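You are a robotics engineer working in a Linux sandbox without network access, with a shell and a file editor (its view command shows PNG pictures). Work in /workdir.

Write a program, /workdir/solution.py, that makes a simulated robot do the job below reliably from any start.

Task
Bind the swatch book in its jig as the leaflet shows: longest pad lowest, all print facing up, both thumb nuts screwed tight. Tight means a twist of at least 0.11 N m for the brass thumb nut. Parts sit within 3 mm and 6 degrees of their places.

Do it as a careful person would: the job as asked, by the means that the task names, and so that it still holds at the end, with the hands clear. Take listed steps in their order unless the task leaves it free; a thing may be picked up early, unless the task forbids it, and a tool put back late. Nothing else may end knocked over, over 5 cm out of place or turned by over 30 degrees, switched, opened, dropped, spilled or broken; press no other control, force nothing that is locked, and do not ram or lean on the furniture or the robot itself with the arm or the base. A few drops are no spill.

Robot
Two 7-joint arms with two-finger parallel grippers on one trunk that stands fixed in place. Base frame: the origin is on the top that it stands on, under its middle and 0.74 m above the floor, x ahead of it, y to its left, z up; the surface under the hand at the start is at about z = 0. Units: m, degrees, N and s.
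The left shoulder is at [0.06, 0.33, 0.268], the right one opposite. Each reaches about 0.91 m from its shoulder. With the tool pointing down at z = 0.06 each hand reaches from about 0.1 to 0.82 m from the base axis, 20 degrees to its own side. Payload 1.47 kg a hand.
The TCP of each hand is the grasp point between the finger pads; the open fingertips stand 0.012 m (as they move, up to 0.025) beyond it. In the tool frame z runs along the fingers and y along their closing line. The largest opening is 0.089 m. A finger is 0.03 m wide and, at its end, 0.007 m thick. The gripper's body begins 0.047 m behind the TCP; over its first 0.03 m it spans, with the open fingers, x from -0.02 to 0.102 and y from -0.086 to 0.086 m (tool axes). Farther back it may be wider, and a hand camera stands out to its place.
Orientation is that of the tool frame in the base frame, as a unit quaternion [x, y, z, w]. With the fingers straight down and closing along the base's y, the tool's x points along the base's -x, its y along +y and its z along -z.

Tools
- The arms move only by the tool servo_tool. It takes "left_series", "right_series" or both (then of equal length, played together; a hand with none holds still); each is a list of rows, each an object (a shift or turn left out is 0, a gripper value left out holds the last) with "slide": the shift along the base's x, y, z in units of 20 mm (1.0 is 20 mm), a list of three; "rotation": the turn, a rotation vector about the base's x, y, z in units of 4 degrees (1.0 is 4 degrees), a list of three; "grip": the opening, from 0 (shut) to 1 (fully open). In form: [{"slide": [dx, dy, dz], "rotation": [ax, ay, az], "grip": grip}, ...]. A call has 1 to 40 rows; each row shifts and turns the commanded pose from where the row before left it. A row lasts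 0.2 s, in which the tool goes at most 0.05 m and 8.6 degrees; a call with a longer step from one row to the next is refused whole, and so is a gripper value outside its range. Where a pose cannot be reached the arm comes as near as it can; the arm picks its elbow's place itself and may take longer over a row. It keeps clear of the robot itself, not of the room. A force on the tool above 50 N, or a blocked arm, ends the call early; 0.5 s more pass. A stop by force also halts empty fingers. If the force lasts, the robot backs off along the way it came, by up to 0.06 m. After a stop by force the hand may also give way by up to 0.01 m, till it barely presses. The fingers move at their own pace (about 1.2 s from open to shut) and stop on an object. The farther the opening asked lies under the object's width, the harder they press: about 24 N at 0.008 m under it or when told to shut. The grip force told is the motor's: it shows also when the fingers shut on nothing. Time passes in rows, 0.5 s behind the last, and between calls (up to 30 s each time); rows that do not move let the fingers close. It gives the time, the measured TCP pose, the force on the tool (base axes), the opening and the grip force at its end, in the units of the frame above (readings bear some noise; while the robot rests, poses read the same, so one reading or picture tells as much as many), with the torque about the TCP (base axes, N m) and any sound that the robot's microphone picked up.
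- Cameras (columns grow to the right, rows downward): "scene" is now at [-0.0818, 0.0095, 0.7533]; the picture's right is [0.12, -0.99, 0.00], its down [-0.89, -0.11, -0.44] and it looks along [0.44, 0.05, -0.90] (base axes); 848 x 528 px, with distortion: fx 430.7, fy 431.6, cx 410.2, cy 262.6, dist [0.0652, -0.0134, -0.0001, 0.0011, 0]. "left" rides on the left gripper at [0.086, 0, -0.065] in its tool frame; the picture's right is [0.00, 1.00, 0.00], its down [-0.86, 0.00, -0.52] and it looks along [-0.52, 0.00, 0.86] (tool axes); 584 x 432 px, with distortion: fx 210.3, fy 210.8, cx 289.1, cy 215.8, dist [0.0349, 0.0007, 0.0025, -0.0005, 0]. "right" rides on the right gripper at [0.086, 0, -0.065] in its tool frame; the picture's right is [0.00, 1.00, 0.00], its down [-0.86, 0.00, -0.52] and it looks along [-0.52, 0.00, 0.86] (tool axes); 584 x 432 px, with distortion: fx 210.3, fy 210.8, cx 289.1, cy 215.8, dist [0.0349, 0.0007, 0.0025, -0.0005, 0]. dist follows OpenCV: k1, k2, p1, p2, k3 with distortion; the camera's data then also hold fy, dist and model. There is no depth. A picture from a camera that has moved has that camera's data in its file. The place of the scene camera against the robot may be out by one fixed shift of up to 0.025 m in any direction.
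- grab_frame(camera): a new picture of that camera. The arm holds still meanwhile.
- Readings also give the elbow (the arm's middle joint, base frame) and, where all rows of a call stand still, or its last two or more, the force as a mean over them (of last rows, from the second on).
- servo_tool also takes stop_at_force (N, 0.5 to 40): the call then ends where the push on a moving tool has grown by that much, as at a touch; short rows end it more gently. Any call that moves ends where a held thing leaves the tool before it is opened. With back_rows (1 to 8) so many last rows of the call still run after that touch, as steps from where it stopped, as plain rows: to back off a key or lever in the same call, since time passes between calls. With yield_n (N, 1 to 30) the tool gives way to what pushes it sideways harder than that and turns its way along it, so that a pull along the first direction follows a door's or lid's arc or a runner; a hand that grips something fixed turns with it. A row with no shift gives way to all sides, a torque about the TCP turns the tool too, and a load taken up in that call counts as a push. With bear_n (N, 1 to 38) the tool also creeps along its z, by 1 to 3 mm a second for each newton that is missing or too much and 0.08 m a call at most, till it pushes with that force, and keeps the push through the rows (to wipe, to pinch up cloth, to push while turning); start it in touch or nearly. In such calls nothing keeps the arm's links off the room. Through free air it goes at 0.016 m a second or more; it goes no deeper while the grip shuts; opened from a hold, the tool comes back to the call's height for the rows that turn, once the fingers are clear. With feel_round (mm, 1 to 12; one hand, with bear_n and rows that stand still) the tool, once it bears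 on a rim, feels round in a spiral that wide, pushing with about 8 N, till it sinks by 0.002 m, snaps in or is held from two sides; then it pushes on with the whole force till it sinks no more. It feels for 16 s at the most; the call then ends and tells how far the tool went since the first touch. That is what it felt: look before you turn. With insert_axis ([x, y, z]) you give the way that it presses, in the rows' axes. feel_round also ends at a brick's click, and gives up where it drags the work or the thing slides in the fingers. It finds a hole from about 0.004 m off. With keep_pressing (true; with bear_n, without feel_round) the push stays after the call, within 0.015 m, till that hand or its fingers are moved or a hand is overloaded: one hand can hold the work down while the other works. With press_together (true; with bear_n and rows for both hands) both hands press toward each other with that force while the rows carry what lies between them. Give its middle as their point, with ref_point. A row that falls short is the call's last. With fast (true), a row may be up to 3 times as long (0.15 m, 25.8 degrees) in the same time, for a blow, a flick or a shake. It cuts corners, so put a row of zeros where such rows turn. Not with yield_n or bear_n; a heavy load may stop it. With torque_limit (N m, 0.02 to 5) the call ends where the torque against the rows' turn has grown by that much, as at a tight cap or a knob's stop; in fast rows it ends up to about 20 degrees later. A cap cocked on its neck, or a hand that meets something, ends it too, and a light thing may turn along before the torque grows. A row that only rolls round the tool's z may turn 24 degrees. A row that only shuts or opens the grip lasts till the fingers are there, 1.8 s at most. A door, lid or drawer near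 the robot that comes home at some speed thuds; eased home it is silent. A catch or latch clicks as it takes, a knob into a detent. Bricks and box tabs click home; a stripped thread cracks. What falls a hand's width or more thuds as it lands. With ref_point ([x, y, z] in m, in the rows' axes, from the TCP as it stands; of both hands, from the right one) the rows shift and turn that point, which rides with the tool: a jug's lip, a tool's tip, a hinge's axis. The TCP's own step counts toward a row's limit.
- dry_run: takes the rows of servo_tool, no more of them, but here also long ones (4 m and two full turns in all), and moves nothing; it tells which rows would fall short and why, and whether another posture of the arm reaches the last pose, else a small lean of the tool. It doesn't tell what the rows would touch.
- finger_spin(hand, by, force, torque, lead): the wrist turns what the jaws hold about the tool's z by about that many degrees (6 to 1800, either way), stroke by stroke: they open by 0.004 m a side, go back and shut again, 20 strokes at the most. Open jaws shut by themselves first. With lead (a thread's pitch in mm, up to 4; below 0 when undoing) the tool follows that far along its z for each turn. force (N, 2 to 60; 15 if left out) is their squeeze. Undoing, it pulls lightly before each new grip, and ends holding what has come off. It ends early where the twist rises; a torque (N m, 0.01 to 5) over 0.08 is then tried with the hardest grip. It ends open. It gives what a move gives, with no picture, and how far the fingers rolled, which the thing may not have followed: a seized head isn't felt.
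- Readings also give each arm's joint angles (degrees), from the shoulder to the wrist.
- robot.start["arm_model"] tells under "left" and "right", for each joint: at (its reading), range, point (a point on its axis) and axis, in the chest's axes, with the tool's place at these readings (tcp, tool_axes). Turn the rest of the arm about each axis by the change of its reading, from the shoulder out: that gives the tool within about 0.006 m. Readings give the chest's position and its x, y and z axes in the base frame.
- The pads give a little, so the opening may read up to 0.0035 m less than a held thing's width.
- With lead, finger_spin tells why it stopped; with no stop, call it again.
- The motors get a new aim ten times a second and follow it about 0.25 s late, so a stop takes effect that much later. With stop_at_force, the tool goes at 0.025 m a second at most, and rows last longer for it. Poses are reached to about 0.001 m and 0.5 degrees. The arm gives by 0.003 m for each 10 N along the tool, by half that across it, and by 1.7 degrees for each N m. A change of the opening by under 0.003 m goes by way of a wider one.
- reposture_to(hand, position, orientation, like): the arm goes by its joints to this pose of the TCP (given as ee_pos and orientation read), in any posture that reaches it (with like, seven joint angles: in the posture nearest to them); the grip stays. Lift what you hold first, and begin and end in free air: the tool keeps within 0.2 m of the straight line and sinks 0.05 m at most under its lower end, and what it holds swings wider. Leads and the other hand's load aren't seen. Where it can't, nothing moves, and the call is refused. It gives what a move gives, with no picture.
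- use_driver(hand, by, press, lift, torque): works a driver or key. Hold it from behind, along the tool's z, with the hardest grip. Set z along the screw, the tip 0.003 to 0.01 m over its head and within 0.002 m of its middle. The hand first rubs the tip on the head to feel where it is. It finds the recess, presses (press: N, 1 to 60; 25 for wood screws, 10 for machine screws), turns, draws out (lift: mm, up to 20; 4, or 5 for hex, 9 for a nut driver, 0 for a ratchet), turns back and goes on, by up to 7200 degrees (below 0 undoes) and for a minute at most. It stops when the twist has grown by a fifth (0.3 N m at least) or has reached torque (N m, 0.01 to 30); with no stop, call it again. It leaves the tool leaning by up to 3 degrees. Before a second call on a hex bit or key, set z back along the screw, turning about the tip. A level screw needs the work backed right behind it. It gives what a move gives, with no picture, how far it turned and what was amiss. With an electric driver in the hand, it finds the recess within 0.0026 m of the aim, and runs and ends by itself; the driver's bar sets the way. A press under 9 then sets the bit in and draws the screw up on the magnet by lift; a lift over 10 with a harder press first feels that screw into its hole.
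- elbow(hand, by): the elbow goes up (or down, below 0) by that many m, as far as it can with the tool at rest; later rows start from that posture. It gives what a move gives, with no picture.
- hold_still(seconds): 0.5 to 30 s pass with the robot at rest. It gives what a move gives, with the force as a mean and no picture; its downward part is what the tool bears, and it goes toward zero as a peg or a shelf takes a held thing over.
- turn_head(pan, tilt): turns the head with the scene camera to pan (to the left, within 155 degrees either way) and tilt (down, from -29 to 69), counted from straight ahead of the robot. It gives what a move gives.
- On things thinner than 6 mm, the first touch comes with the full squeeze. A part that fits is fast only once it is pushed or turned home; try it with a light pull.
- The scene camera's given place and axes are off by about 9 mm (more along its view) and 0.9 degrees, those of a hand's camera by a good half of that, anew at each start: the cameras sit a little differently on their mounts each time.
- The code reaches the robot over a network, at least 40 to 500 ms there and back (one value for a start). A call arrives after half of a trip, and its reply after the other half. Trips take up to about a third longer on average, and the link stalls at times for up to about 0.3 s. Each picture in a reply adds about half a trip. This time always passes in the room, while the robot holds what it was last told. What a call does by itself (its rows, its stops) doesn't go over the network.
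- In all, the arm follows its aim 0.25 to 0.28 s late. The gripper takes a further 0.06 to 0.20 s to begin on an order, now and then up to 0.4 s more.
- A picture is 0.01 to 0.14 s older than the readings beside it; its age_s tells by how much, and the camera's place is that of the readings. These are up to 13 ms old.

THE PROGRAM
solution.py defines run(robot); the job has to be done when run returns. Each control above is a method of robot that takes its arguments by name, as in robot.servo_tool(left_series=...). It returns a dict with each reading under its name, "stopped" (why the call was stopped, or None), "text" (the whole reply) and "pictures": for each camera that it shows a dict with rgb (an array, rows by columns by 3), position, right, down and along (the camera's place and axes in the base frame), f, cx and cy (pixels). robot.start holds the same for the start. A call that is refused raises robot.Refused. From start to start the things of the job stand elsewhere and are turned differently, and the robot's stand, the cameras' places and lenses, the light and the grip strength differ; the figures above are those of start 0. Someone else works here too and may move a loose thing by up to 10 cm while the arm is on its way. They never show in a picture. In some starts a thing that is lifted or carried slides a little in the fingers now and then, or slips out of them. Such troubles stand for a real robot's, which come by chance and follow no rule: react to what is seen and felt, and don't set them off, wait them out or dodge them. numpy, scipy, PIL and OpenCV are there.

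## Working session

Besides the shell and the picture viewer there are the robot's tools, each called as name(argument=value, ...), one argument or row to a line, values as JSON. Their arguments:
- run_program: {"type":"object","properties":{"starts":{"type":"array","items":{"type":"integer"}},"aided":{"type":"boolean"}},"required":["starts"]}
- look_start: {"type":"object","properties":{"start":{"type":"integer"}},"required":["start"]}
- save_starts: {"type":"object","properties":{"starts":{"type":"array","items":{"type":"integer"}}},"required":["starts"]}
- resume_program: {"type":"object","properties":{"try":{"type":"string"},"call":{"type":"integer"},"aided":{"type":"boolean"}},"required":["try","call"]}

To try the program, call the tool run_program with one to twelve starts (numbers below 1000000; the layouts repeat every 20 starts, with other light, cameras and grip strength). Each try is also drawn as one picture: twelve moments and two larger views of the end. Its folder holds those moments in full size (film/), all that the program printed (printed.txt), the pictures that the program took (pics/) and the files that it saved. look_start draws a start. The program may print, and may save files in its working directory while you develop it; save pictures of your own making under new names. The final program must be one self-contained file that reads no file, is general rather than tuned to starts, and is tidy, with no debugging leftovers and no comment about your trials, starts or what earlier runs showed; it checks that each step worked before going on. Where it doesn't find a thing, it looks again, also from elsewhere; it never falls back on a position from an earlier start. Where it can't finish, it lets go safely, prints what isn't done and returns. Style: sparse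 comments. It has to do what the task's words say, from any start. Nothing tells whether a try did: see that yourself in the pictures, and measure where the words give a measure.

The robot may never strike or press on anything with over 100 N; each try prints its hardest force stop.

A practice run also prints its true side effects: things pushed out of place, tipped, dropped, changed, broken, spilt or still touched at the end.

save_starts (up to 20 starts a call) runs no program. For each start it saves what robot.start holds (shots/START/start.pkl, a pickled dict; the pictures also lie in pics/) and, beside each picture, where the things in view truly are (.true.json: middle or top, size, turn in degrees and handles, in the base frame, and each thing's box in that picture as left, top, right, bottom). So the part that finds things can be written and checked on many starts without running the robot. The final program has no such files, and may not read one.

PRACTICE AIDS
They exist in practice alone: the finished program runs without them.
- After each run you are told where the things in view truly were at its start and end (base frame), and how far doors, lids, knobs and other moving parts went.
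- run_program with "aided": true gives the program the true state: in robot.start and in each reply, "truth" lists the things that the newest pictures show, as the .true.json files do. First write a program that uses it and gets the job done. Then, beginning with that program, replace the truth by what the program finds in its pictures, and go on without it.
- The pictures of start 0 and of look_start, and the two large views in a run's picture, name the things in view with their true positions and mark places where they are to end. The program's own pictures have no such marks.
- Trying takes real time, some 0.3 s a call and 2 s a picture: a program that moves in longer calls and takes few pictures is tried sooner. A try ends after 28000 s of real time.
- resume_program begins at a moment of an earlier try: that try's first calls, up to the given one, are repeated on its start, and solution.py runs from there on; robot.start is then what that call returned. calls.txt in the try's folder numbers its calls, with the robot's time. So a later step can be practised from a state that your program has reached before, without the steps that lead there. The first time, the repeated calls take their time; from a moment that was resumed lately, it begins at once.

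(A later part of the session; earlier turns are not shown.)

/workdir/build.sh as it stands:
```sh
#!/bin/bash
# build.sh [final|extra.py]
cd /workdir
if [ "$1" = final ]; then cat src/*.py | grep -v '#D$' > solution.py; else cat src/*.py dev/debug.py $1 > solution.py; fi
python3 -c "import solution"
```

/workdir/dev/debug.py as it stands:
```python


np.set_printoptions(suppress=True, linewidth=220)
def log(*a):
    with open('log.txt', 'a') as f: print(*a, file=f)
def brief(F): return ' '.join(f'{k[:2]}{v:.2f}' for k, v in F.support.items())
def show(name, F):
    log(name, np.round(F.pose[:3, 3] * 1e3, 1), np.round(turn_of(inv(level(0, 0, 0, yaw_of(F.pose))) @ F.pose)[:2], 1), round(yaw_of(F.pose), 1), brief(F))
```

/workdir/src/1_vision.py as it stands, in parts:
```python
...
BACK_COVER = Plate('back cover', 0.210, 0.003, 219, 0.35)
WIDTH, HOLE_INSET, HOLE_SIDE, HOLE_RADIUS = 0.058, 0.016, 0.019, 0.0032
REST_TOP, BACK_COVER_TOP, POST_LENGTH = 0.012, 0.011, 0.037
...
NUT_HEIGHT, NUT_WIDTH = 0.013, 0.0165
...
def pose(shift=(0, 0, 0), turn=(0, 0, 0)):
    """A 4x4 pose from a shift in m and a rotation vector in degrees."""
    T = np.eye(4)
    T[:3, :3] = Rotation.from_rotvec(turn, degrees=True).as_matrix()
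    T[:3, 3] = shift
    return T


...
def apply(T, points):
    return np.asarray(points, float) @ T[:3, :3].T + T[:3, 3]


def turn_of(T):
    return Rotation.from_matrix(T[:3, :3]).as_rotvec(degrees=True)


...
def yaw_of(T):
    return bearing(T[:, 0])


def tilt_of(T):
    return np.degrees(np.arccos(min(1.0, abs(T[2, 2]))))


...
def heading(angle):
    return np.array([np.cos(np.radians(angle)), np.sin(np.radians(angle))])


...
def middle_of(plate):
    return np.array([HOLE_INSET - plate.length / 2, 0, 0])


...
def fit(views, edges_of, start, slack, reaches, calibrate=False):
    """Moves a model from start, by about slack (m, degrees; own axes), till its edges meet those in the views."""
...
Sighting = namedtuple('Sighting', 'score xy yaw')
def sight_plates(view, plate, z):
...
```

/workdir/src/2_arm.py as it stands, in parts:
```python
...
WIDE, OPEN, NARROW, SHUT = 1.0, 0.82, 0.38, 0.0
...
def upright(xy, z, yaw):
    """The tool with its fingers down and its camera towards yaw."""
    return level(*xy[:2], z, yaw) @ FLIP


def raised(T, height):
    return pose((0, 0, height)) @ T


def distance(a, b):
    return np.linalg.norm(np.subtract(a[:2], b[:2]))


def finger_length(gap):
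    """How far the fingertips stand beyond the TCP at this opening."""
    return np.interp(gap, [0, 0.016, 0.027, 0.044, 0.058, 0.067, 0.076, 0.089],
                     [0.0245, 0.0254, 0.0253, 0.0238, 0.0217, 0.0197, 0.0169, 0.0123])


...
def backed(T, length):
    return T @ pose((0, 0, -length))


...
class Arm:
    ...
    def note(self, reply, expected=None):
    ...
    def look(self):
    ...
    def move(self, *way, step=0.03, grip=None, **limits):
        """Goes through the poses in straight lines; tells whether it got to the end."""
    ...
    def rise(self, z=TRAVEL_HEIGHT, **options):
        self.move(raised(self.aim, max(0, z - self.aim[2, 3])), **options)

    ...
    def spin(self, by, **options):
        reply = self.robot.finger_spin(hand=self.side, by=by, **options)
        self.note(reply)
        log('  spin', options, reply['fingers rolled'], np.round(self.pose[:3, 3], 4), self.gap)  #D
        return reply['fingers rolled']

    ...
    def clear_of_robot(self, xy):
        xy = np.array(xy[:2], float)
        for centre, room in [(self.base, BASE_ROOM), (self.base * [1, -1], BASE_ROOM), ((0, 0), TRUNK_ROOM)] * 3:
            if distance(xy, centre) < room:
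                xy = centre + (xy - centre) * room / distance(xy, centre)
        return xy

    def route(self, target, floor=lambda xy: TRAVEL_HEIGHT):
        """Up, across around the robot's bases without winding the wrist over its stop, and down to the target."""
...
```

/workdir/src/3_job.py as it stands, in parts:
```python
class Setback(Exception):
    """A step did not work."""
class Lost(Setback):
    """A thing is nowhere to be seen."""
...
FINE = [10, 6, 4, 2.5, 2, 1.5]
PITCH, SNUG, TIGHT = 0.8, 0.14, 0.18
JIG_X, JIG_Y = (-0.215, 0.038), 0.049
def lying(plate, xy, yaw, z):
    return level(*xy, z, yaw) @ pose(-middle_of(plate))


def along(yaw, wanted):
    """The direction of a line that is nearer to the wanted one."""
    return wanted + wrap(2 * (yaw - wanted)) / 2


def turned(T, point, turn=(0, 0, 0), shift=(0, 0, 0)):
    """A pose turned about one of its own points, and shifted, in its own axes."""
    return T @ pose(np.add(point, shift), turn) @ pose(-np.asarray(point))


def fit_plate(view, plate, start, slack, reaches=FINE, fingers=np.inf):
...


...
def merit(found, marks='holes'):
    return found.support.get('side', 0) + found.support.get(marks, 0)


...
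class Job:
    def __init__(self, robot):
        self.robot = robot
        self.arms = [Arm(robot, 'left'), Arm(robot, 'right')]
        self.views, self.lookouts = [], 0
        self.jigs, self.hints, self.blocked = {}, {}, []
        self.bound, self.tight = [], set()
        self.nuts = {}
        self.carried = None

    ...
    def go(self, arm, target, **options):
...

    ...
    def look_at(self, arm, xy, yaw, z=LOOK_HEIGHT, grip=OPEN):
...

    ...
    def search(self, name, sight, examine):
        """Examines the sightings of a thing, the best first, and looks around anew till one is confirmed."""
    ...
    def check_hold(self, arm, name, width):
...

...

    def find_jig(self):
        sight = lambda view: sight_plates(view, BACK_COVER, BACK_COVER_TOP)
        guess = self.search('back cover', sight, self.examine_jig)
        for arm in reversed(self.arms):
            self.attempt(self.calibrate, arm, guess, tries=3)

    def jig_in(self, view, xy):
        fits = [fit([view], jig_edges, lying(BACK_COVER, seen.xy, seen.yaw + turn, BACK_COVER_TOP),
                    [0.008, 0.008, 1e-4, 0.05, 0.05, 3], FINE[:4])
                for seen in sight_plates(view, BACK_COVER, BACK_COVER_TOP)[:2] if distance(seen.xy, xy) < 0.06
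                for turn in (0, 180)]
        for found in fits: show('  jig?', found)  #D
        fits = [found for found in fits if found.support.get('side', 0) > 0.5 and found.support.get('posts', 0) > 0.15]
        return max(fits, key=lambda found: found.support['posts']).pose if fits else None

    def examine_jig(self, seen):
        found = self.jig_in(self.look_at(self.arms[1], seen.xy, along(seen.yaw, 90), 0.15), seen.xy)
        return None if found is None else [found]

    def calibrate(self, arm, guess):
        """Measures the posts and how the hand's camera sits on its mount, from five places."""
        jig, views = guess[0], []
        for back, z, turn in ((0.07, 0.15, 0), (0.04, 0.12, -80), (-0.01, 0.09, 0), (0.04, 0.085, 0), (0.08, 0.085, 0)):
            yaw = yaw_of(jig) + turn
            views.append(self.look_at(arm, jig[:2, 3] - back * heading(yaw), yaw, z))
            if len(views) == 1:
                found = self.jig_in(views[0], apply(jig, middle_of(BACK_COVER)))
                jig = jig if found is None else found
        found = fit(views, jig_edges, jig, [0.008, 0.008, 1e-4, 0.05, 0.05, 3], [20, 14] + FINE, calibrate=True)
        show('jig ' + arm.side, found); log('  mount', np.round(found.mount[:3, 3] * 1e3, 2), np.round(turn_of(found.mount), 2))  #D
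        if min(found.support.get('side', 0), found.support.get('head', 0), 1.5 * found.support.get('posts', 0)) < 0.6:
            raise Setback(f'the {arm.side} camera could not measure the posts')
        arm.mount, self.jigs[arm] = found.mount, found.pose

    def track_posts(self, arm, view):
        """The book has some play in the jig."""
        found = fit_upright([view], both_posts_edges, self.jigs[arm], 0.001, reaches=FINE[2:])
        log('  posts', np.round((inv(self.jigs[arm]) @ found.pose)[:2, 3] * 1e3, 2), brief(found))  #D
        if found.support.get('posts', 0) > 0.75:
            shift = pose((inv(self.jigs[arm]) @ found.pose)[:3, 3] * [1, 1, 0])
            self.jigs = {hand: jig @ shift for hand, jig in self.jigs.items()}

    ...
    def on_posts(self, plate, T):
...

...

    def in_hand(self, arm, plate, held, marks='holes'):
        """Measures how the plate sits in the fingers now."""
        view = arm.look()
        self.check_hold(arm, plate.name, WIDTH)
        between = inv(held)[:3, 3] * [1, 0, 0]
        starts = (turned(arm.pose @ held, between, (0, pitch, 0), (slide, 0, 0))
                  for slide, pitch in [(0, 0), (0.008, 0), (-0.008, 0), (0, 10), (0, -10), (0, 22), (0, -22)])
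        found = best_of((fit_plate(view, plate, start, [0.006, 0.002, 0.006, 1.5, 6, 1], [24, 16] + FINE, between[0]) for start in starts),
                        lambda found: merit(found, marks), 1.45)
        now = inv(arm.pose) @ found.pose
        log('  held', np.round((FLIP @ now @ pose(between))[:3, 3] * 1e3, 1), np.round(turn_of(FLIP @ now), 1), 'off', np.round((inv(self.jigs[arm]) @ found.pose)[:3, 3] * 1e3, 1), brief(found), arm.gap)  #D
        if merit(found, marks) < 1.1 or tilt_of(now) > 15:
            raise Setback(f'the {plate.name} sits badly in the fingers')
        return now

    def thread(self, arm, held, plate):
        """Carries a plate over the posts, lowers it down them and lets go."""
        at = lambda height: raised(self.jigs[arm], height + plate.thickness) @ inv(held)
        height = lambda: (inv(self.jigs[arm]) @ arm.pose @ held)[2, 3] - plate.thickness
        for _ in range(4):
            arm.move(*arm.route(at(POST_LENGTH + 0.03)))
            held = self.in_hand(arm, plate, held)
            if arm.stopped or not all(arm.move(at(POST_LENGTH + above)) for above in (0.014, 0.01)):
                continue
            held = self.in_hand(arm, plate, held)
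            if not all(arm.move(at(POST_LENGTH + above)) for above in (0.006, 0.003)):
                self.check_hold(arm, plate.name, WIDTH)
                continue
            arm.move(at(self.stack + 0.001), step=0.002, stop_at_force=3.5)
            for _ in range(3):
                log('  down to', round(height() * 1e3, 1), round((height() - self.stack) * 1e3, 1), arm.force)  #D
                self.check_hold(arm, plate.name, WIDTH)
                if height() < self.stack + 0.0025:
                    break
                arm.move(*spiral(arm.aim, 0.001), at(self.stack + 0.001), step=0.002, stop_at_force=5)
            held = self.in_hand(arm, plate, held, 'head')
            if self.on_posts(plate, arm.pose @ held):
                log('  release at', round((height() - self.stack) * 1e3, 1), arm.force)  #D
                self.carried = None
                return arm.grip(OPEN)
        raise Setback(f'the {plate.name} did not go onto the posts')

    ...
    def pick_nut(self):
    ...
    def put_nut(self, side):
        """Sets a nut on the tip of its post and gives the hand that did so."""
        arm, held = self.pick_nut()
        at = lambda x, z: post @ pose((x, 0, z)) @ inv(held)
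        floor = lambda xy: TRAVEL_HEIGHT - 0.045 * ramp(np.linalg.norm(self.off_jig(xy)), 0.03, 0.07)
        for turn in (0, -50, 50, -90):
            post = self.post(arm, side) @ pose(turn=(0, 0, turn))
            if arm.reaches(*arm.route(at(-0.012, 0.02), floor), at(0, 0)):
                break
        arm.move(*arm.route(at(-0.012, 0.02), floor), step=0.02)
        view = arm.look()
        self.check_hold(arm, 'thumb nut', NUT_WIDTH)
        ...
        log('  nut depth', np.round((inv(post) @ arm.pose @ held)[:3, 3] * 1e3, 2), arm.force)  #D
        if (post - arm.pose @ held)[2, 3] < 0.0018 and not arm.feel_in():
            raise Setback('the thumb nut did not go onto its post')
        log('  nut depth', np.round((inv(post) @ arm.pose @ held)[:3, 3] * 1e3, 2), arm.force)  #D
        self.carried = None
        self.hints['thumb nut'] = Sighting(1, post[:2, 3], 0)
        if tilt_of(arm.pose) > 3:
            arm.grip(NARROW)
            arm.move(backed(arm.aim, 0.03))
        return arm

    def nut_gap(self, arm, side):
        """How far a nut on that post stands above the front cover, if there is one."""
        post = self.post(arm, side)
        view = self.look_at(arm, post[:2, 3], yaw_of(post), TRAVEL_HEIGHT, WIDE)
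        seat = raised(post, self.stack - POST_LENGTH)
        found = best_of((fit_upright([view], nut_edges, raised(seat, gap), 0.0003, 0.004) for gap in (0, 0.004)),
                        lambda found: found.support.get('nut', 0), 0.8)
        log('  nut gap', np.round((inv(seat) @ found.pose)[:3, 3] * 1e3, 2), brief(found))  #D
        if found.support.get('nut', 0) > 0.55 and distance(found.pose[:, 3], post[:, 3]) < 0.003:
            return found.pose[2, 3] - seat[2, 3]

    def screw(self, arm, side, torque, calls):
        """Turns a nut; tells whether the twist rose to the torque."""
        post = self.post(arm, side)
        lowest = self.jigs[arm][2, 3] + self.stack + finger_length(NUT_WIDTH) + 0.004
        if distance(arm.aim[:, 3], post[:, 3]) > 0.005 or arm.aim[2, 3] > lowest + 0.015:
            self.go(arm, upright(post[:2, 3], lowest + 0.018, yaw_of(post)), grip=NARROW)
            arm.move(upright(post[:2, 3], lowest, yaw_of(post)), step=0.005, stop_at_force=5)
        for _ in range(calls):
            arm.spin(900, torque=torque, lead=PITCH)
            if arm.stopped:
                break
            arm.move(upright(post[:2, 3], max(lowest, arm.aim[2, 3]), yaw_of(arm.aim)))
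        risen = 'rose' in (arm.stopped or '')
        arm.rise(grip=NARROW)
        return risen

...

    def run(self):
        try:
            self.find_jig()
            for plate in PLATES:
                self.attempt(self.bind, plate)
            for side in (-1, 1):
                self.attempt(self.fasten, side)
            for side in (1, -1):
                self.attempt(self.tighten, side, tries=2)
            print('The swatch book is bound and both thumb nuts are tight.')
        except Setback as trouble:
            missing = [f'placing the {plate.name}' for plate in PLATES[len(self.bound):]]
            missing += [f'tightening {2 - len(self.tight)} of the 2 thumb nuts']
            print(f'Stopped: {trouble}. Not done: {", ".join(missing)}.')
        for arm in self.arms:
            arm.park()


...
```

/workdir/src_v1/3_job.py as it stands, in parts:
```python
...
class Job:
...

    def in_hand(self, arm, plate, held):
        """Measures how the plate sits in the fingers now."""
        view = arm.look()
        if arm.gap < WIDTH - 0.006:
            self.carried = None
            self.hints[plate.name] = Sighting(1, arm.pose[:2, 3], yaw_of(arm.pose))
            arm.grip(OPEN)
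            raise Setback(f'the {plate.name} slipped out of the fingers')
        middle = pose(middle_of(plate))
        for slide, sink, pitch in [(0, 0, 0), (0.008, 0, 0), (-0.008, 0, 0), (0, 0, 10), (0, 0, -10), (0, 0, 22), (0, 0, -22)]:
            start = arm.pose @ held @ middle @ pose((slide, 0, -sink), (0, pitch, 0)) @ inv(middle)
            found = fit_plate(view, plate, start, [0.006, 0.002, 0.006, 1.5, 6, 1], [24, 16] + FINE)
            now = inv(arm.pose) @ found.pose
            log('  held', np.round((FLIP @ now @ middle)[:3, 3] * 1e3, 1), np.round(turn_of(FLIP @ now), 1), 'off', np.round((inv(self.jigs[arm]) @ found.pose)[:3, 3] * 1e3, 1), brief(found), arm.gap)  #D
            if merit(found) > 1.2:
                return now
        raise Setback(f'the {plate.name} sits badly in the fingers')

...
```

run_program(
  starts=[2,5,6,8],
)

```text
start 2: the program ran to its end; ended at 798 s after 325 calls; force stops 0; side effects: none; picture: runs/019_start2/film.png
truly, at the start (base frame, m): purple card pad middle [0.355, -0.357, 0.014], turned -119.0 degrees; blue card pad middle [0.453, 0.114, 0.014], turned -118.0 degrees; green card pad middle [0.295, 0.199, 0.014], turned -118.0 degrees; yellow card pad middle [0.433, -0.401, 0.014], turned -119.0 degrees; orange card pad middle [0.374, 0.156, 0.014], turned -118.0 degrees; pink card pad middle [0.276, -0.313, 0.014], turned -119.0 degrees; front cover middle [0.46, -0.109, 0.014], turned -60.0 degrees; brass thumb nut middle [0.186, 0.012, 0.007], turned -76.0 degrees; brass thumb nut middle [0.152, -0.099, 0.007], turned 150.0 degrees; card rest middle [0.374, 0.156, 0.006], turned -118.0 degrees; back cover middle [0.31, -0.08, 0.028], turned -90.0 degrees; card rest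 middle [0.355, -0.357, 0.006], turned -119.0 degrees; cover rest middle [0.46, -0.109, 0.006], turned -60.0 degrees; leaflet middle [0.662, -0.17, 0.133], turned -89.0 degrees
truly, at the end (base frame, m): purple card pad middle [0.311, -0.077, 0.013], turned -90.0 degrees; blue card pad middle [0.31, -0.068, 0.018], turned -90.0 degrees; green card pad middle [0.311, -0.057, 0.022], turned -89.0 degrees; yellow card pad middle [0.309, -0.049, 0.027], turned -90.0 degrees; orange card pad middle [0.309, -0.039, 0.031], turned -90.0 degrees; pink card pad middle [0.309, -0.03, 0.036], turned -90.0 degrees; front cover middle [0.309, -0.019, 0.039], turned -90.0 degrees; brass thumb nut middle [0.29, 0.009, 0.047], turned 0.0 degrees; brass thumb nut middle [0.328, 0.009, 0.047], turned -141.0 degrees; card rest middle [0.354, -0.357, 0.006], turned -119.0 degrees
Setback: the green pad slipped out of the fingers
Setback: the orange pad slipped out of the fingers
Setback: the pink pad slipped out of the fingers
Setback: the front cover slipped out of the fingers
The swatch book is bound and both thumb nuts are tight.

start 5: the program ran to its end; ended at 514 s after 322 calls; force stops 0; side effects: none; picture: runs/019_start5/film.png
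truly, at the start (base frame, m): purple card pad middle [0.451, -0.236, 0.014], turned -94.0 degrees; blue card pad middle [0.374, 0.371, 0.014], turned -78.0 degrees; green card pad middle [0.198, 0.334, 0.014], turned -78.0 degrees; yellow card pad middle [0.541, -0.242, 0.014], turned -94.0 degrees; orange card pad middle [0.286, 0.352, 0.014], turned -78.0 degrees; pink card pad middle [0.361, -0.23, 0.014], turned -94.0 degrees; front cover middle [0.468, 0.022, 0.014], turned -97.0 degrees; brass thumb nut middle [0.328, -0.13, 0.007], turned 130.0 degrees; brass thumb nut middle [0.38, -0.042, 0.007], turned 151.0 degrees; cover rest middle [0.468, 0.022, 0.006], turned -97.0 degrees; back cover middle [0.31, 0.07, 0.028], turned -90.0 degrees; card rest middle [0.451, -0.236, 0.006], turned -94.0 degrees; leaflet middle [0.645, 0.106, 0.133], turned -96.0 degrees; card rest middle [0.286, 0.352, 0.006], turned -78.0 degrees
truly, at the end (base frame, m): purple card pad middle [0.454, -0.23, 0.014], turned -93.0 degrees; blue card pad middle [0.374, 0.371, 0.014], turned -78.0 degrees; green card pad middle [0.198, 0.334, 0.014], turned -78.0 degrees; yellow card pad middle [0.541, -0.242, 0.014], turned -94.0 degrees; orange card pad middle [0.286, 0.352, 0.014], turned -78.0 degrees; pink card pad middle [0.361, -0.23, 0.014], turned -94.0 degrees; front cover middle [0.468, 0.022, 0.014], turned -97.0 degrees; brass thumb nut middle [0.328, -0.13, 0.007], turned 130.0 degrees; brass thumb nut middle [0.38, -0.042, 0.007], turned 151.0 degrees; card rest middle [0.286, 0.352, 0.006], turned -78.0 degrees
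Setback: the right camera could not measure the posts
Setback: the purple pad sits badly in the fingers
Setback: the purple pad sits badly in the fingers
Setback: the purple pad sits badly in the fingers
Setback: the purple pad sits badly in the fingers
Setback: the purple pad sits badly in the fingers
Setback: the purple pad sits badly in the fingers
Setback: the purple pad sits badly in the fingers
Setback: the purple pad sits badly in the fingers
Setback: the purple pad sits badly in the fingers
Stopped: the purple pad sits badly in the fingers. Not done: placing the purple pad, placing the blue pad, placing the green pad, placing the yellow pad, placing the orange pad, placing the pink pad, placing the front cover, tightening 2 of the 2 thumb nuts.

start 6: the program ran to its end; ended at 719 s after 286 calls; force stops 0; side effects: none; picture: runs/019_start6/film.png
truly, at the start (base frame, m): purple card pad middle [0.315, -0.461, 0.014], turned -77.0 degrees; blue card pad middle [0.333, 0.181, 0.014], turned -76.0 degrees; green card pad middle [0.158, 0.136, 0.014], turned -76.0 degrees; yellow card pad middle [0.403, -0.441, 0.014], turned -77.0 degrees; orange card pad middle [0.246, 0.159, 0.014], turned -76.0 degrees; front cover middle [0.421, -0.138, 0.014], turned -103.0 degrees; brass thumb nut middle [0.233, -0.038, 0.007], turned 166.0 degrees; brass thumb nut middle [0.181, -0.217, 0.007], turned -143.0 degrees; card rest middle [0.315, -0.461, 0.006], turned -77.0 degrees; leaflet middle [0.634, -0.23, 0.133], turned -98.0 degrees; binding post carton middle [0.68, -0.56, 0.025], turned -95.0 degrees; cover rest middle [0.421, -0.138, 0.006], turned -103.0 degrees; cover board carton middle [0.7, 0.31, 0.045], turned -88.0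 degrees; back cover middle [0.31, -0.13, 0.028], turned -90.0 degrees
truly, at the end (base frame, m): purple card pad middle [0.31, -0.128, 0.013], turned -90.0 degrees; blue card pad middle [0.31, -0.118, 0.018], turned -90.0 degrees; green card pad middle [0.31, -0.109, 0.022], turned -90.0 degrees; yellow card pad middle [0.31, -0.099, 0.027], turned -90.0 degrees; orange card pad middle [0.31, -0.089, 0.031], turned -90.0 degrees; pink card pad middle [0.311, -0.08, 0.036], turned -90.0 degrees; front cover middle [0.31, -0.07, 0.039], turned -90.0 degrees; brass thumb nut middle [0.292, -0.041, 0.047], turned -109.0 degrees; brass thumb nut middle [0.33, -0.041, 0.047], turned -167.0 degrees; card rest middle [0.315, -0.461, 0.006], turned -77.0 degrees
Setback: the blue pad slipped out of the fingers
The swatch book is bound and both thumb nuts are tight.

start 8: the program ran to its end; ended at 844 s after 363 calls; force stops 0; side effects: none; picture: runs/019_start8/film.png
truly, at the start (base frame, m): purple card pad middle [0.305, -0.317, 0.014], turned -117.0 degrees; blue card pad middle [0.414, 0.283, 0.014], turned -93.0 degrees; green card pad middle [0.235, 0.292, 0.014], turned -93.0 degrees; yellow card pad middle [0.385, -0.358, 0.014], turned -117.0 degrees; orange card pad middle [0.324, 0.288, 0.014], turned -93.0 degrees; pink card pad middle [0.226, -0.276, 0.014], turned -117.0 degrees; front cover middle [0.44, -0.012, 0.014], turned -96.0 degrees; brass thumb nut middle [0.21, -0.129, 0.007], turned -4.0 degrees; brass thumb nut middle [0.172, -0.124, 0.007], turned -32.0 degrees; cover rest middle [0.44, -0.012, 0.006], turned -96.0 degrees; leaflet middle [0.614, 0.04, 0.133], turned -93.0 degrees; back cover middle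 [0.31, -0.03, 0.028], turned -90.0 degrees; card rest middle [0.324, 0.288, 0.006], turned -93.0 degrees; card rest middle [0.305, -0.317, 0.006], turned -117.0 degrees
truly, at the end (base frame, m): purple card pad middle [0.311, -0.027, 0.013], turned -89.0 degrees; blue card pad middle [0.31, -0.017, 0.018], turned -90.0 degrees; green card pad middle [0.31, -0.008, 0.022], turned -90.0 degrees; yellow card pad middle [0.31, 0.002, 0.027], turned -90.0 degrees; orange card pad middle [0.311, 0.011, 0.031], turned -89.0 degrees; pink card pad middle [0.31, 0.021, 0.036], turned -89.0 degrees; front cover middle [0.31, 0.03, 0.039], turned -89.0 degrees; brass thumb nut middle [0.328, 0.059, 0.047], turned 65.0 degrees; brass thumb nut middle [0.29, 0.059, 0.047], turned 35.0 degrees
Setback: the purple pad sits badly in the fingers
Setback: the purple pad sits badly in the fingers
Setback: the purple pad has moved
Setback: the purple pad slipped out of the fingers
Setback: the purple pad slipped out of the fingers
Setback: the yellow pad slipped out of the fingers
Setback: the orange pad slipped out of the fingers
The swatch book is bound and both thumb nuts are tight.
```

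```bash
cd /workdir; head -24 runs/019_start5/log.txt | cut -c1-170; echo; grep -E "jig (l|r)|mount" runs/013_start5/printed.txt; echo; head -24 runs/019_start8/log.txt | cut -c1-170
```

```text
back cover lap 0 0.79 [0.321 0.062] 89
  jig? [313.4 165.3  11. ] [ 0. -0.] 89.3 he0.83 po0.38 si0.83 ta0.00
  jig? [311.5 -12.6  11. ] [-0.  0.] -90.4 he0.00 po0.29 si0.88 ta0.89
  jig? [313.2 163.2  11. ] [0. 0.] 89.6 he1.00 po0.47 si0.90 ta0.00
  jig? [311.9 -15.   11. ] [-0.  0.] -90.4 he0.00 po0.48 si0.92 ta1.00
jig right [310.7 -19.   11. ] [-0. -0.] -90.0 he1.00 po0.14 si1.00 ta0.96
  mount [-1.79 -2.24 12.92] [-0.13  0.02 -0.38]
SETBACK the right camera could not measure the posts
  jig? [313.3 163.3  11. ] [0. 0.] 89.4 he1.00 po0.58 si0.83 ta0.00
  jig? [311.6 -14.8  11. ] [0. 0.] -90.5 he0.00 po0.50 si0.90 ta1.00
jig right [310.6 159.1  11. ] [0. 0.] 90.1 he0.99 po0.95 si0.95 ta1.00
  mount [-1.53 -1.87 12.73] [-0.04 -0.02 -0.58]
  jig? [303.2 157.4  11. ] [ 0. -0.] 90.0 he1.00 po0.92 si0.98 ta1.00
  jig? [303.1 -20.5  11. ] [-0.  0.] -90.0 he1.00 po0.00 si0.97 ta0.94
jig left [311.1 158.9  11. ] [ 0. -0.] 89.8 he0.99 po0.97 si0.95 ta1.00
  mount [ 8.02  0.58 -3.81] [ 0.16 -0.07  0.2 ]
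purple pad lap 0 0.78 [ 0.458 -0.232] 86
  hover [ 457.1 -150.2   15.1] [-0.4  0.1] 86.3 he1.00 ho0.75 si0.97
  low [ 457.  -150.    15.9] [0.2 0.3] 86.4 he1.00 ho0.88 si0.97
  held [ -0.1  -0.3 -16.2] [-0.8 -0.1  0.2] off [ 1.8 -0.3 72.9] ho0.97 si1.00 0.0581
  held [  0.   -0.2 -16.2] [-1.  -0.1  0.2] off [-0.7 -0.3 51.3] ho0.95 si1.00 0.0581
    right 104.4 [0.311  0.0723 0.0334] [0.  0.9 0.1] ['stopped in row 21 (right hand): the force on the tool changed by as much as was asked; the commanded pose now ']
  down to 1.9 1.9 [0.  0.9 0.1]
  held [-10.6  -0.1 -16.5] [-1.1 -0.1  0.1] off [-11.7   0.4   5.7] he0.17 ho0.00 si0.98 0.0581

jig right [310.3 159.2  11. ] [0. 0.] 90.1 he0.97 po1.00 si0.95 ta1.00
  mount [-1.88 -2.02 12.74] [-0.1   0.01 -0.55]
jig left [310.8 159.   11. ] [ 0. -0.] 90.0 he0.98 po0.95 si0.95 ta1.00
  mount [ 7.89  0.26 -3.56] [ 0.07 -0.05  0.04]

back cover lap 0 0.85 [ 0.329 -0.017] 90
  jig? [308.5  68.8  11. ] [0. 0.] 89.8 he1.00 po0.64 si1.00 ta1.00
  jig? [ 308.  -109.3   11. ] [ 0. -0.] -90.1 he1.00 po0.00 si1.00 ta1.00
  jig? [308.6  68.9  11. ] [0. 0.] 89.8 he1.00 po1.00 si1.00 ta1.00
  jig? [ 308.1 -109.2   11. ] [-0.  0.] -90.1 he1.00 po0.00 si1.00 ta1.00
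jig right [310.   58.6  11. ] [0. 0.] 90.1 he1.00 po0.95 si0.97 ta1.00
  mount [-0.02  7.74  5.61] [-0.24  0.43  0.02]
  jig? [315.7  60.8  11. ] [ 0. -0.] 90.4 he1.00 po0.67 si0.97 ta0.00
  jig? [ 316.9 -117.1   11. ] [-0. -0.] -89.6 he0.00 po0.00 si0.98 ta0.94
jig left [309.8  58.4  11. ] [0. 0.] 90.0 he1.00 po0.92 si0.96 ta1.00
  mount [-4.4   4.68 -3.77] [ 0.12 -0.55  0.12]
purple pad lap 0 0.81 [ 0.304 -0.306] 63
  hover [ 344.8 -240.9   16.4] [-0.5  0.1] 62.7 he1.00 ho0.97 si0.92
  low [ 344.9 -241.    16.4] [-0.1  0.1] 62.7 he1.00 ho0.95 si1.00
  held [ -0.    0.5 -16. ] [-1.1 -0.1 -0.1] off [-0.4  1.7 72.6] ho0.97 si0.98 0.0579
  held [  0.1   0.6 -16. ] [-1.1 -0.  -0.1] off [ 0.3 -0.5 51.8] ho1.00 si0.92 0.0579
    right 89.3 [ 0.3114 -0.0265  0.0686] [-0.8  0.5  0.6] ['stopped in row 4 (right hand): the force on the tool changed by as much as was asked; the commanded pose now l
  down to 36.9 36.9 [-0.8  0.5  0.6]
    right 94.6 [ 0.3129 -0.0263  0.0606] [ 0.3 -0.2 -0.1] ['stopped in row 23 (right hand): the force on the tool changed by as much as was asked; the commanded pose now 
  down to 30.0 30.0 [ 0.3 -0.2 -0.1]
  down to 1.5 1.5 [-1.   0.2 -1.2]
  held [-12.    0.6 -16.5] [-1.  -0.2 -0.1] off [-13.    0.9   5.9] he0.17 ho0.00 si0.96 0.0579
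  held [  8.9   0.6 -16.3] [-1.5 -0.2 -0.1] off [ 7.8 -0.5 71.6] ho0.10 si0.94 0.0579
SETBACK the purple pad sits badly in the fingers
```

```bash
cd /workdir && for s in 2 6 8; do echo "== $s"; grep -E "down to|release|pressed|posts|seat|nut depth|nut gap|spin|nut grasp|  post |slide|dry" runs/019_start$s/log.txt | sed -E 's/ +/ /g; s/\[[-0-9. ]*\]$//; s/he[0-9.]+ ho[0-9.]+ //' | cut -c1-84 | tr '\n' '|' | sed 's/ seat/\n seat/g' ; echo; done
```

```text
== 2
 down to 30.5 30.5 | down to 1.5 1.5 | release at 1.6 | posts [ 0.03 -0.92] po1.00|
 seat [-0.3 -0.3 -0. ] [-0.4 0.2 -0.1] si0.98| down to 29.0 24.5 | down to 7.1 2.6 | down to 5.1 0.6 | release at 0.8 | posts [0.48 0.24] po1.00|
 seat [-0.6 0.3 0.1] [-0.2 0.3 -0.2] si1.00| down to 9.4 0.4 | release at 0.4 | posts [0.16 1.02] po1.00|
 seat [ 0.2 -0.1 0.4] [0.1 0. 0.1] si1.00| down to 35.6 22.1 | down to 30.0 16.5 | down to 14.8 1.3 | release at 1.8 | posts [-0.29 0.07] po0.68|
 seat [-0.8 0.5 0.9] [0.2 0.6 0.1] si1.00| down to 18.9 0.9 | release at 0.8 | posts [0.48 0.83] po0.46|
 seat [-0.7 0.5 0.8] [0.3 0.6 0.1] si1.00| down to 23.2 0.7 | release at 0.3 | posts [-0.17 0.16] po0.97|
 seat [-1.5 0.6 1.2] [-0.4 0.2 0. ] si1.00| down to 30.0 3.0 | down to 27.6 0.6 | release at 2.7 | posts [ 0.12 -0.03] po1.00|
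 seat [0.2 0.8 0.1] [-0.2 -0.1 0.2] si0.77 ta1.00| pressed to -0.1 | posts [0.25 0.09] po1.00|
 seat [-0. 0.8 -0.1] [-0.2 -0.3 0.3] si0.88 ta1.00| nut grasp right 0 0 0.0| post [ 0.25 -0.19] po1.00| nut depth [ 0.33 0.39 -2.68] | nut depth [ 0.33 0.39 -2.68] | spin {'torque': 0.14, 'lead': 0.8} 900.0 [0.329 0.0093 0.0721] 0.0257| spin {'torque': 0.14, 'lead': 0.8} 900.0 [0.3291 0.0099 0.0703] 0.0257| spin {'torque': 0.14, 'lead': 0.8} 320.0 [0.3286 0.0097 0.0694] 0.026| nut gap [-0.01 -0.11 1.77] nu0.86| nut grasp left 0 0 0.0| post [-0.63 -0.05] po1.00| nut depth [-0.03 -0.12 -2.58] | nut depth [-0.03 -0.12 -2.58] | spin {'torque': 0.14, 'lead': 0.8} 900.0 [0.2914 0.0098 0.0718] 0.0256| spin {'torque': 0.14, 'lead': 0.8} 900.0 [0.2913 0.0099 0.0696] 0.0256| spin {'torque': 0.14, 'lead': 0.8} 354.0 [0.2918 0.0091 0.0697] 0.0262| nut gap [-0.01 -0.16 1.57] nu0.90| spin {'torque': 0.18, 'lead': 0.8} 12.0 [0.292 0.0104 0.07 ] 0.0264| spin {'torque': 0.18, 'lead': 0.8} 11.0 [0.3286 0.0116 0.0709] 0.0254|
== 6
 down to 1.6 1.6 | release at 1.0 | posts [-0.21 -0.09] po1.00|
 seat [-0.3 0.4 -0.7] [ 0.5 0.4 -0.1] si1.00| down to 29.1 24.6 | posts [-0.15 -0.39] po1.00|
 seat [-0.2 0.5 -0.8] [0.1 0.2 0.5] si1.00| down to 10.3 1.3 | release at 1.5 | posts [-0.07 -0.02] po1.00|
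 seat [0.2 0.6 0.4] [ 0.1 0.1 -0.1] si1.00| down to 13.5 -0.0 | release at 0.4 | posts [-0.15 0.22] po0.94|
 seat [-0.1 0.2 -0.1] [0.1 0.2 0. ] si1.00| down to 19.6 1.6 | release at 1.7 | posts [0.92 0.41] po0.37|
 seat [ 0.1 -0.5 1.3] [-0.1 0.5 -0.2] si1.00| down to 23.5 1.0 | release at 0.8 | posts [ 0.16 -0.3 ] po0.95|
 seat [-0.6 -0.3 0.2] [-0.3 0.8 -0.1] si1.00| down to 29.0 2.0 | release at 2.4 | posts [ 0.32 -0.01] po1.00|
 seat [-0.5 -0.1 -0.4] [ 0.1 -0.5 -0.1] si1.00 ta1.00| pressed to -0.3 | posts [0.01 0.08] po1.00|
 seat [ 1.4 -1.7 5.2] [-0.1 -3.3 -0.3] si0.80 ta1.00| nut grasp right 90 24 0.0| post [ 0.12 -0.18] po1.00| nut depth [ 1.12 0.17 -2.36] | nut depth [ 1.12 0.17 -2.36] | spin {'torque': 0.14, 'lead': 0.8} 900.0 [ 0.33 -0.0407 0.0671] 0.0263| spin {'torque': 0.14, 'lead': 0.8} 900.0 [ 0.3301 -0.0398 0.0693] 0.0263| spin {'torque': 0.14, 'lead': 0.8} 344.0 [ 0.3296 -0.04 0.0689] 0.0264| nut gap [0. 0.02 0.11] nu0.86| nut grasp right 0 0 0.0| post [0.15 0.26] po1.00| nut depth [ 0.39 -0.03 -2.56] | nut depth [ 0.39 -0.03 -2.56] | spin {'torque': 0.14, 'lead': 0.8} 900.0 [ 0.2908 -0.0395 0.0734] 0.0257| spin {'torque': 0.14, 'lead': 0.8} 900.0 [ 0.2909 -0.0406 0.0718] 0.0257| spin {'torque': 0.14, 'lead': 0.8} 350.0 [ 0.2913 -0.0409 0.0704] 0.0256| nut gap [0.01 0.48 0.51] nu0.86| spin {'torque': 0.18, 'lead': 0.8} 11.0 [ 0.2919 -0.0406 0.0704] 0.0265| spin {'torque': 0.18, 'lead': 0.8} 1.0 [ 0.33 -0.0404 0.0709] 0.026|
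== 8
 down to 36.9 36.9 | down to 30.0 30.0 | down to 1.5 1.5 | down to 36.8 36.8 | down to 29.6 29.6 | down to 28.3 28.3 | posts [-0.59 -0.56] po1.00|
 seat [ 0.4 0.5 -0.8] [-0.5 0.4 0.6] si0.90| down to 29.9 25.4 | down to 6.1 1.6 | release at 1.3 | posts [-0.07 1.15] po1.00|
 seat [-0.6 0.6 -0.3] [0.1 0.4 0. ] si1.00| down to 10.1 1.1 | release at 1.4 | posts [ 0.6 -0.06] po1.00|
 seat [ 0.2 0.5 -0.1] [0.3 0.1 0.1] si1.00| down to 15.2 1.7 | release at 1.5 | posts [ 0.33 -0.13] po0.72|
 seat [-0.5 0.8 -0.3] [0.2 0.2 0.2] si1.00| down to 20.2 2.2 | release at 1.9 | posts [0.7 0.75] po0.34|
 seat [-0.3 0.4 0.5] [0.8 0.5 0.6] si1.00| down to 23.6 1.1 | release at 1.0 | posts [-0.4 -0.05] po1.00|
 seat [-0.2 0.1 0.1] [0.3 1. 0.1] si1.00| down to 29.1 2.1 | release at 2.1 | posts [ 0.29 -0.25] po1.00|
 seat [-0.9 0.3 -0.5] [-0.5 -0.1 -0. ] si0.97 ta1.00| pressed to -1.4 | posts [-0.06 0.19] po1.00|
 seat [-0.6 0.3 0.4] [-0.2 -0.3 -0.1] si0.97 ta1.00| nut grasp right 0 0 0.0| post [ 0.26 -0.23] po1.00| nut depth [ 0.13 -1.15 -2.46] | nut depth [ 0.13 -1.15 -2.46] | spin {'torque': 0.14, 'lead': 0.8} 900.0 [0.3301 0.06 0.0732] 0.0257| spin {'torque': 0.14, 'lead': 0.8} 900.0 [0.3305 0.0588 0.0732] 0.0254| spin {'torque': 0.14, 'lead': 0.8} 320.0 [0.3299 0.0591 0.0726] 0.0254| nut gap [ 0.02 -0.28 0.63] nu0.89| nut grasp right 0 0 0.0| post [ 0.58 -0.34] po1.00| nut depth [-0.16 -0.61 -2.5 ] | nut depth [-0.16 -0.61 -2.5 ] | spin {'torque': 0.14, 'lead': 0.8} 900.0 [0.2912 0.0597 0.0726] 0.0256| spin {'torque': 0.14, 'lead': 0.8} 900.0 [0.2924 0.0588 0.0715] 0.0256| spin {'torque': 0.14, 'lead': 0.8} 363.0 [0.2916 0.0589 0.0708] 0.0256| nut gap [0.01 0. 0.36] nu0.89| spin {'torque': 0.18, 'lead': 0.8} 1.0 [0.2916 0.0604 0.073 ] 0.026| spin {'torque': 0.18, 'lead': 0.8} 17.0 [0.3294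 0.0595 0.0703] 0.0265|
```

```bash
cd /workdir && python3 - <<'E'
p='src/3_job.py'; s=open(p).read()
a=s.index("    def find_jig("); b=s.index("    def track_posts(")
s=s[:a]+'''    def find_jig(self):
        sight = lambda view: sight_plates(view, BACK_COVER, BACK_COVER_TOP)
        [jig] = self.search('back cover', sight, self.examine_jig)
        for arm in reversed(self.arms):
            if not any(self.calibrate(arm, turned(jig, middle_of(BACK_COVER), (0, 0, turn))) for turn in (0, 180, 3, 183)):
                raise Setback(f'the {arm.side} camera could not measure the posts')
            jig = self.jigs[arm]

    def jigs_in(self, view, xy):
        """The back cover near a place, either way round."""
        fits = [fit([view], jig_edges, lying(BACK_COVER, seen.xy, seen.yaw + turn, BACK_COVER_TOP),
                    [0.008, 0.008, 1e-4, 0.05, 0.05, 3], FINE[:4])
                for seen in sight_plates(view, BACK_COVER, BACK_COVER_TOP)[:2] if distance(seen.xy, xy) < 0.06
                for turn in (0, 180)]
        for found in fits: show('  jig?', found)  #D
        return [found for found in fits if found.support.get('side', 0) > 0.5]

    def examine_jig(self, seen):
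        fits = self.jigs_in(self.look_at(self.arms[1], seen.xy, along(seen.yaw, 90), 0.15), seen.xy)
        fits = [found for found in fits if found.support.get('posts', 0) > 0.1]
        return fits and [max(fits, key=lambda found: found.support['posts']).pose]

    def calibrate(self, arm, jig):
        """Measures the posts and how the hand's camera sits on its mount, from five places; tells whether it could."""
        views = []
        for back, z, turn in ((0.07, 0.15, 0), (0.04, 0.12, -80), (-0.01, 0.09, 0), (0.04, 0.085, 0), (0.08, 0.085, 0)):
            yaw = yaw_of(jig) + turn
            views.append(self.look_at(arm, jig[:2, 3] - back * heading(yaw), yaw, z))
            if len(views) == 1:
                poses = [found.pose for found in self.jigs_in(views[0], apply(jig, middle_of(BACK_COVER)))]
                jig = next((T for T in poses if distance(T[:, 3], jig[:, 3]) < 0.06), jig)
        found = fit(views, jig_edges, jig, [0.008, 0.008, 1e-4, 0.05, 0.05, 3], [20, 14] + FINE, calibrate=True)
        show('jig ' + arm.side, found); log('  mount', np.round(found.mount[:3, 3] * 1e3, 2), np.round(turn_of(found.mount), 2))  #D
        if min(found.support.get(group, 0) for group in ('side', 'head', 'posts')) > 0.55:
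            arm.mount, self.jigs[arm] = found.mount, found.pose
        return arm in self.jigs

'''+s[b:]
s=s.replace('''    def in_hand(self, arm, plate, held, marks='holes'):''','''    def in_hand(self, arm, plate, held):''')
s=s.replace('''                        lambda found: merit(found, marks), 1.45)''','''                        merit, 1.45)''')
s=s.replace('''if merit(found, marks) < 1.1 or tilt_of(now)''','''if merit(found) < 1.15 or tilt_of(now)''')
s=s.replace('''            held = self.in_hand(arm, plate, held, 'head')
            if self.on_posts(plate, arm.pose @ held):
''','''            found = fit_plate(arm.look(), plate, arm.pose @ held, [1e-5, 0.002, 0.003, 1.5, 4, 1], [16] + FINE, inv(held)[0, 3])
            self.check_hold(arm, plate.name, WIDTH)
            log('  lowered', np.round((inv(self.jigs[arm]) @ found.pose)[:3, 3] * 1e3, 1), brief(found))  #D
            if found.support.get('side', 0) > 0.55 and self.on_posts(plate, found.pose):
''')
a=s.index("    def screw("); b=s.index("    def run(self)")
s=s[:a]+'''    def screw(self, side, torque, calls):
        """Turns a nut till the twist rises to the torque; gives the degrees that took, or nothing."""
        arm, rolled = self.screwers[side], 0
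        post = self.post(arm, side)
        lowest = self.jigs[arm][2, 3] + self.stack + finger_length(NUT_WIDTH) + 0.0045
        if distance(arm.aim[:, 3], post[:, 3]) > 0.005 or arm.aim[2, 3] > lowest + 0.015:
            self.go(arm, upright(post[:2, 3], lowest + 0.018, yaw_of(post)), grip=NARROW)
            arm.move(upright(post[:2, 3], lowest, yaw_of(post)), step=0.005, stop_at_force=5)
        for _ in range(calls):
            rolled += arm.spin(900, torque=torque, lead=PITCH)
            if arm.stopped:
                break
            arm.move(upright(post[:2, 3], max(lowest, arm.aim[2, 3]), yaw_of(arm.aim)))
        risen = 'rose' in (arm.stopped or '')
        arm.rise(grip=NARROW)
        return rolled if risen else None

    def fasten(self, side):
        if side not in self.screwers or self.nut_gap(side) is None:
            self.put_nut(side)
        rolled = self.screw(side, SNUG, 5)
        if rolled is None:
            raise Setback('the thumb nut did not take hold')
        if rolled < 0.75 * 360 * THREAD_LENGTH / PITCH:
            gap = self.nut_gap(side)
            if gap is None or gap > 0.003:
                raise Setback('the thumb nut is not screwed down')
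        self.hints.pop('thumb nut', None)

    def tighten(self, side):
        if self.screw(side, TIGHT, 1) is None and self.screw(side, SNUG, 1) is None:
            raise Setback('the thumb nut did not become tight')
        self.tight.add(side)

'''+s[b:]
s=s.replace("PITCH, SNUG, TIGHT = 0.8, 0.14, 0.18","PITCH, THREAD_LENGTH = 0.8, 4.6  # mm\nSNUG, TIGHT = 0.14, 0.18  # N m")
s=s.replace("        self.nuts = {}\n","        self.screwers = {}\n")
s=s.replace('''    def nut_gap(self, arm, side):
        """How far a nut on that post stands above the front cover, if there is one."""
''','''    def nut_gap(self, side):
        """How far a nut on that post stands above the front cover, if there is one."""
        arm = self.screwers[side]
''')
s=s.replace('''        """Sets a nut on the tip of its post and gives the hand that did so."""
        arm, held = self.pick_nut()
''','''        """Sets a nut on the tip of its post."""
        arm, held = self.pick_nut()
        self.screwers[side] = arm
''')
s=s.replace('''            arm.move(backed(arm.aim, 0.03))
        return arm
''','''            arm.move(backed(arm.aim, 0.03))
''')
open(p,'w').write(s)
E
cat > dev/chaos.py <<'E'


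def truth_of(robot, side, word):
    t = robot.grab_frame(camera=side).get('truth') or []
    t = t['things'] if isinstance(t, dict) and 'things' in t else t
    return [(x['centre'], x['yaw'], x['tilt'], x['foot_top_z']) for x in t if word in x['name']]


class Chaos(Job):
    DROPS = 3
    def thread(self, arm, held, plate):
        n = self.drops.get(plate.name, 0)
        if n >= self.DROPS:
            return Job.thread(self, arm, held, plate)
        self.drops[plate.name] = n + 1
        rng = self.rng
        target = raised(self.jigs[arm], POST_LENGTH + 0.03 + plate.thickness) @ inv(held)
        kind = rng.random()
        if kind < 0.7:
            away = arm.aim[:2, 3] - target[:2, 3]
            if np.linalg.norm(away) < 0.12: away = heading(rng.uniform(0, 360))
            off = away / np.linalg.norm(away) * rng.uniform(0, 0.11)
            target = pose((*off, 0)) @ target @ pose(turn=(0, 0, rng.normal(0, 10)))
        elif kind < 0.8:
            target = raised(target, -rng.uniform(0.005, 0.025))
        else:
            target = upright(arm.clear_of_robot(arm.aim[:2, 3] + rng.normal(0, 0.04, 2)), 0.1, yaw_of(arm.aim) + rng.normal(0, 10))
        arm.move(*arm.route(target))
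        self.check_hold(arm, plate.name, WIDTH)
        v = rng.normal(0, 0.3, 2) * (rng.random() < 0.5)
        arm.note(self.robot.servo_tool(**{arm.side + '_series': [{'grip': OPEN, 'slide': [*v, 0.01]}, {'slide': [*v, 0.01]}, {}]}))
        self.carried = None
        self.hints[plate.name] = Sighting(1, arm.pose[:2, 3], yaw_of(arm.pose))
        arm.rise(0.13)
        t = truth_of(self.robot, arm.side, plate.name.split()[0])
        log('DROP', plate.name, n, 'calls', [(np.round((inv(self.jig) @ [*c, 1])[:3] * 1e3), y, ti, f) for c, y, ti, f in t])
        raise Setback('chaos')

    def attempt(self, step, *a, tries=9):
        return Job.attempt(self, step, *a, tries=tries + 3)

    def fasten(self, side):
        raise Lost('end of test')


def run(robot):
    job = Chaos(robot)
    job.drops = {}
    job.rng = np.random.default_rng(int(abs(robot.start['pictures']['scene']['position'][0]) * 1e7))
    job.run()
E
./build.sh dev/chaos.py
```

```text
(no output)
```

run_program(
  starts=[9,11],
  aided=true,
)

```text
start 9: the program ran to its end; ended at 1064 s after 832 calls; force stops 0; side effects: none; picture: runs/020_start9/film.png
truly, at the start (base frame, m): purple card pad middle [0.309, -0.459, 0.014], turned -106.0 degrees; blue card pad middle [0.269, 0.086, 0.014], turned -110.0 degrees; green card pad middle [0.099, 0.148, 0.014], turned -110.0 degrees; yellow card pad middle [0.395, -0.484, 0.014], turned -106.0 degrees; orange card pad middle [0.184, 0.117, 0.014], turned -110.0 degrees; pink card pad middle [0.222, -0.434, 0.014], turned -106.0 degrees; front cover middle [0.425, -0.269, 0.014], turned -68.0 degrees; brass thumb nut middle [0.168, -0.167, 0.007], turned -80.0 degrees; brass thumb nut middle [0.366, 0.141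, 0.007], turned 113.0 degrees; cover rest middle [0.425, -0.269, 0.006], turned -68.0 degrees; cover board carton middle [0.65, 0.26, 0.045], turned -88.0 degrees; leaflet middle [0.606, -0.231, 0.133], turned -86.0 degrees; back cover middle [0.26, -0.18, 0.028], turned -90.0 degrees; card rest middle [0.184, 0.117, 0.006], turned -110.0 degrees; card rest middle [0.309, -0.459, 0.006], turned -106.0 degrees
truly, at the end (base frame, m): purple card pad middle [0.26, -0.177, 0.013], turned -91.0 degrees; blue card pad middle [0.26, -0.167, 0.018], turned -90.0 degrees; green card pad middle [0.262, -0.158, 0.022], turned -88.0 degrees; yellow card pad middle [0.261, -0.148, 0.027], turned -88.0 degrees; orange card pad middle [0.133, -0.152, 0.002], turned -90.0 degrees; pink card pad middle [0.222, -0.434, 0.014], turned -106.0 degrees; front cover middle [0.429, -0.278, 0.014], turned -68.0 degrees; brass thumb nut middle [0.095, -0.168, 0.007], turned -90.0 degrees; brass thumb nut middle [0.366, 0.141, 0.007], turned 113.0 degrees; card rest middle [0.309, -0.459, 0.006], turned -106.0 degrees
Setback: chaos
Setback: chaos
Setback: chaos
Setback: the purple pad slipped out of the fingers
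Setback: the blue pad was not gripped
Setback: chaos
Setback: the blue pad was not gripped
Setback: chaos
Setback: the blue pad was not gripped
Setback: the blue pad was not gripped
Setback: chaos
Setback: the green pad was not gripped
Setback: chaos
Setback: the green pad was not gripped
Setback: the green pad was not gripped
Setback: chaos
Setback: chaos
Setback: chaos
Setback: the yellow pad was not gripped
Setback: chaos
Setback: the yellow pad slipped out of the fingers
Setback: chaos
Setback: the orange pad was not gripped
Setback: chaos
Setback: chaos
Setback: the orange pad was not gripped
Setback: the orange pad was not gripped
Setback: the orange pad was not gripped
Setback: the orange pad was not gripped
Setback: the orange pad was not gripped
Setback: the orange pad was not gripped
Setback: the orange pad was not gripped
Setback: the orange pad was not gripped
Stopped: the orange pad was not gripped. Not done: placing the orange pad, placing the pink pad, placing the front cover, tightening 2 of the 2 thumb nuts.

start 11: the program ran to its end; ended at 294 s after 212 calls; force stops 0; side effects: none; picture: runs/020_start11/film.png
truly, at the start (base frame, m): purple card pad middle [0.357, -0.217, 0.014], turned -77.0 degrees; blue card pad middle [0.54, 0.354, 0.014], turned -106.0 degrees; green card pad middle [0.368, 0.404, 0.014], turned -106.0 degrees; yellow card pad middle [0.445, -0.197, 0.014], turned -77.0 degrees; orange card pad middle [0.454, 0.379, 0.014], turned -106.0 degrees; pink card pad middle [0.27, -0.237, 0.014], turned -77.0 degrees; front cover middle [0.426, 0.081, 0.014], turned -67.0 degrees; brass thumb nut middle [0.218, -0.037, 0.007], turned -77.0 degrees; brass thumb nut middle [0.474, 0.181, 0.007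], turned 14.0 degrees; card rest middle [0.454, 0.379, 0.006], turned -106.0 degrees; leaflet middle [0.662, -0.014, 0.133], turned -88.0 degrees; cover rest middle [0.426, 0.081, 0.006], turned -67.0 degrees; back cover middle [0.31, 0.07, 0.028], turned -90.0 degrees; card rest middle [0.357, -0.217, 0.006], turned -77.0 degrees; cover board carton middle [0.7, 0.51, 0.045], turned -88.0 degrees
truly, at the end (base frame, m): purple card pad middle [0.31, 0.073, 0.013], turned -90.0 degrees; blue card pad middle [0.309, 0.188, 0.039], turned -89.0 degrees; green card pad middle [0.368, 0.404, 0.014], turned -106.0 degrees; yellow card pad middle [0.445, -0.197, 0.014], turned -77.0 degrees; orange card pad middle [0.454, 0.379, 0.014], turned -106.0 degrees; pink card pad middle [0.269, -0.238, 0.014], turned -77.0 degrees; front cover middle [0.426, 0.081, 0.014], turned -67.0 degrees; brass thumb nut middle [0.218, -0.037, 0.007], turned -77.0 degrees; brass thumb nut middle [0.474, 0.181, 0.007], turned 14.0 degrees
Setback: chaos
Setback: the purple pad slipped out of the fingers
Setback: chaos
Setback: chaos
Setback: chaos
Setback: chaos
Setback: the blue pad was not found
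Stopped: the blue pad was not found. Not done: placing the blue pad, placing the green pad, placing the yellow pad, placing the orange pad, placing the pink pad, placing the front cover, tightening 2 of the 2 thumb nuts.
```

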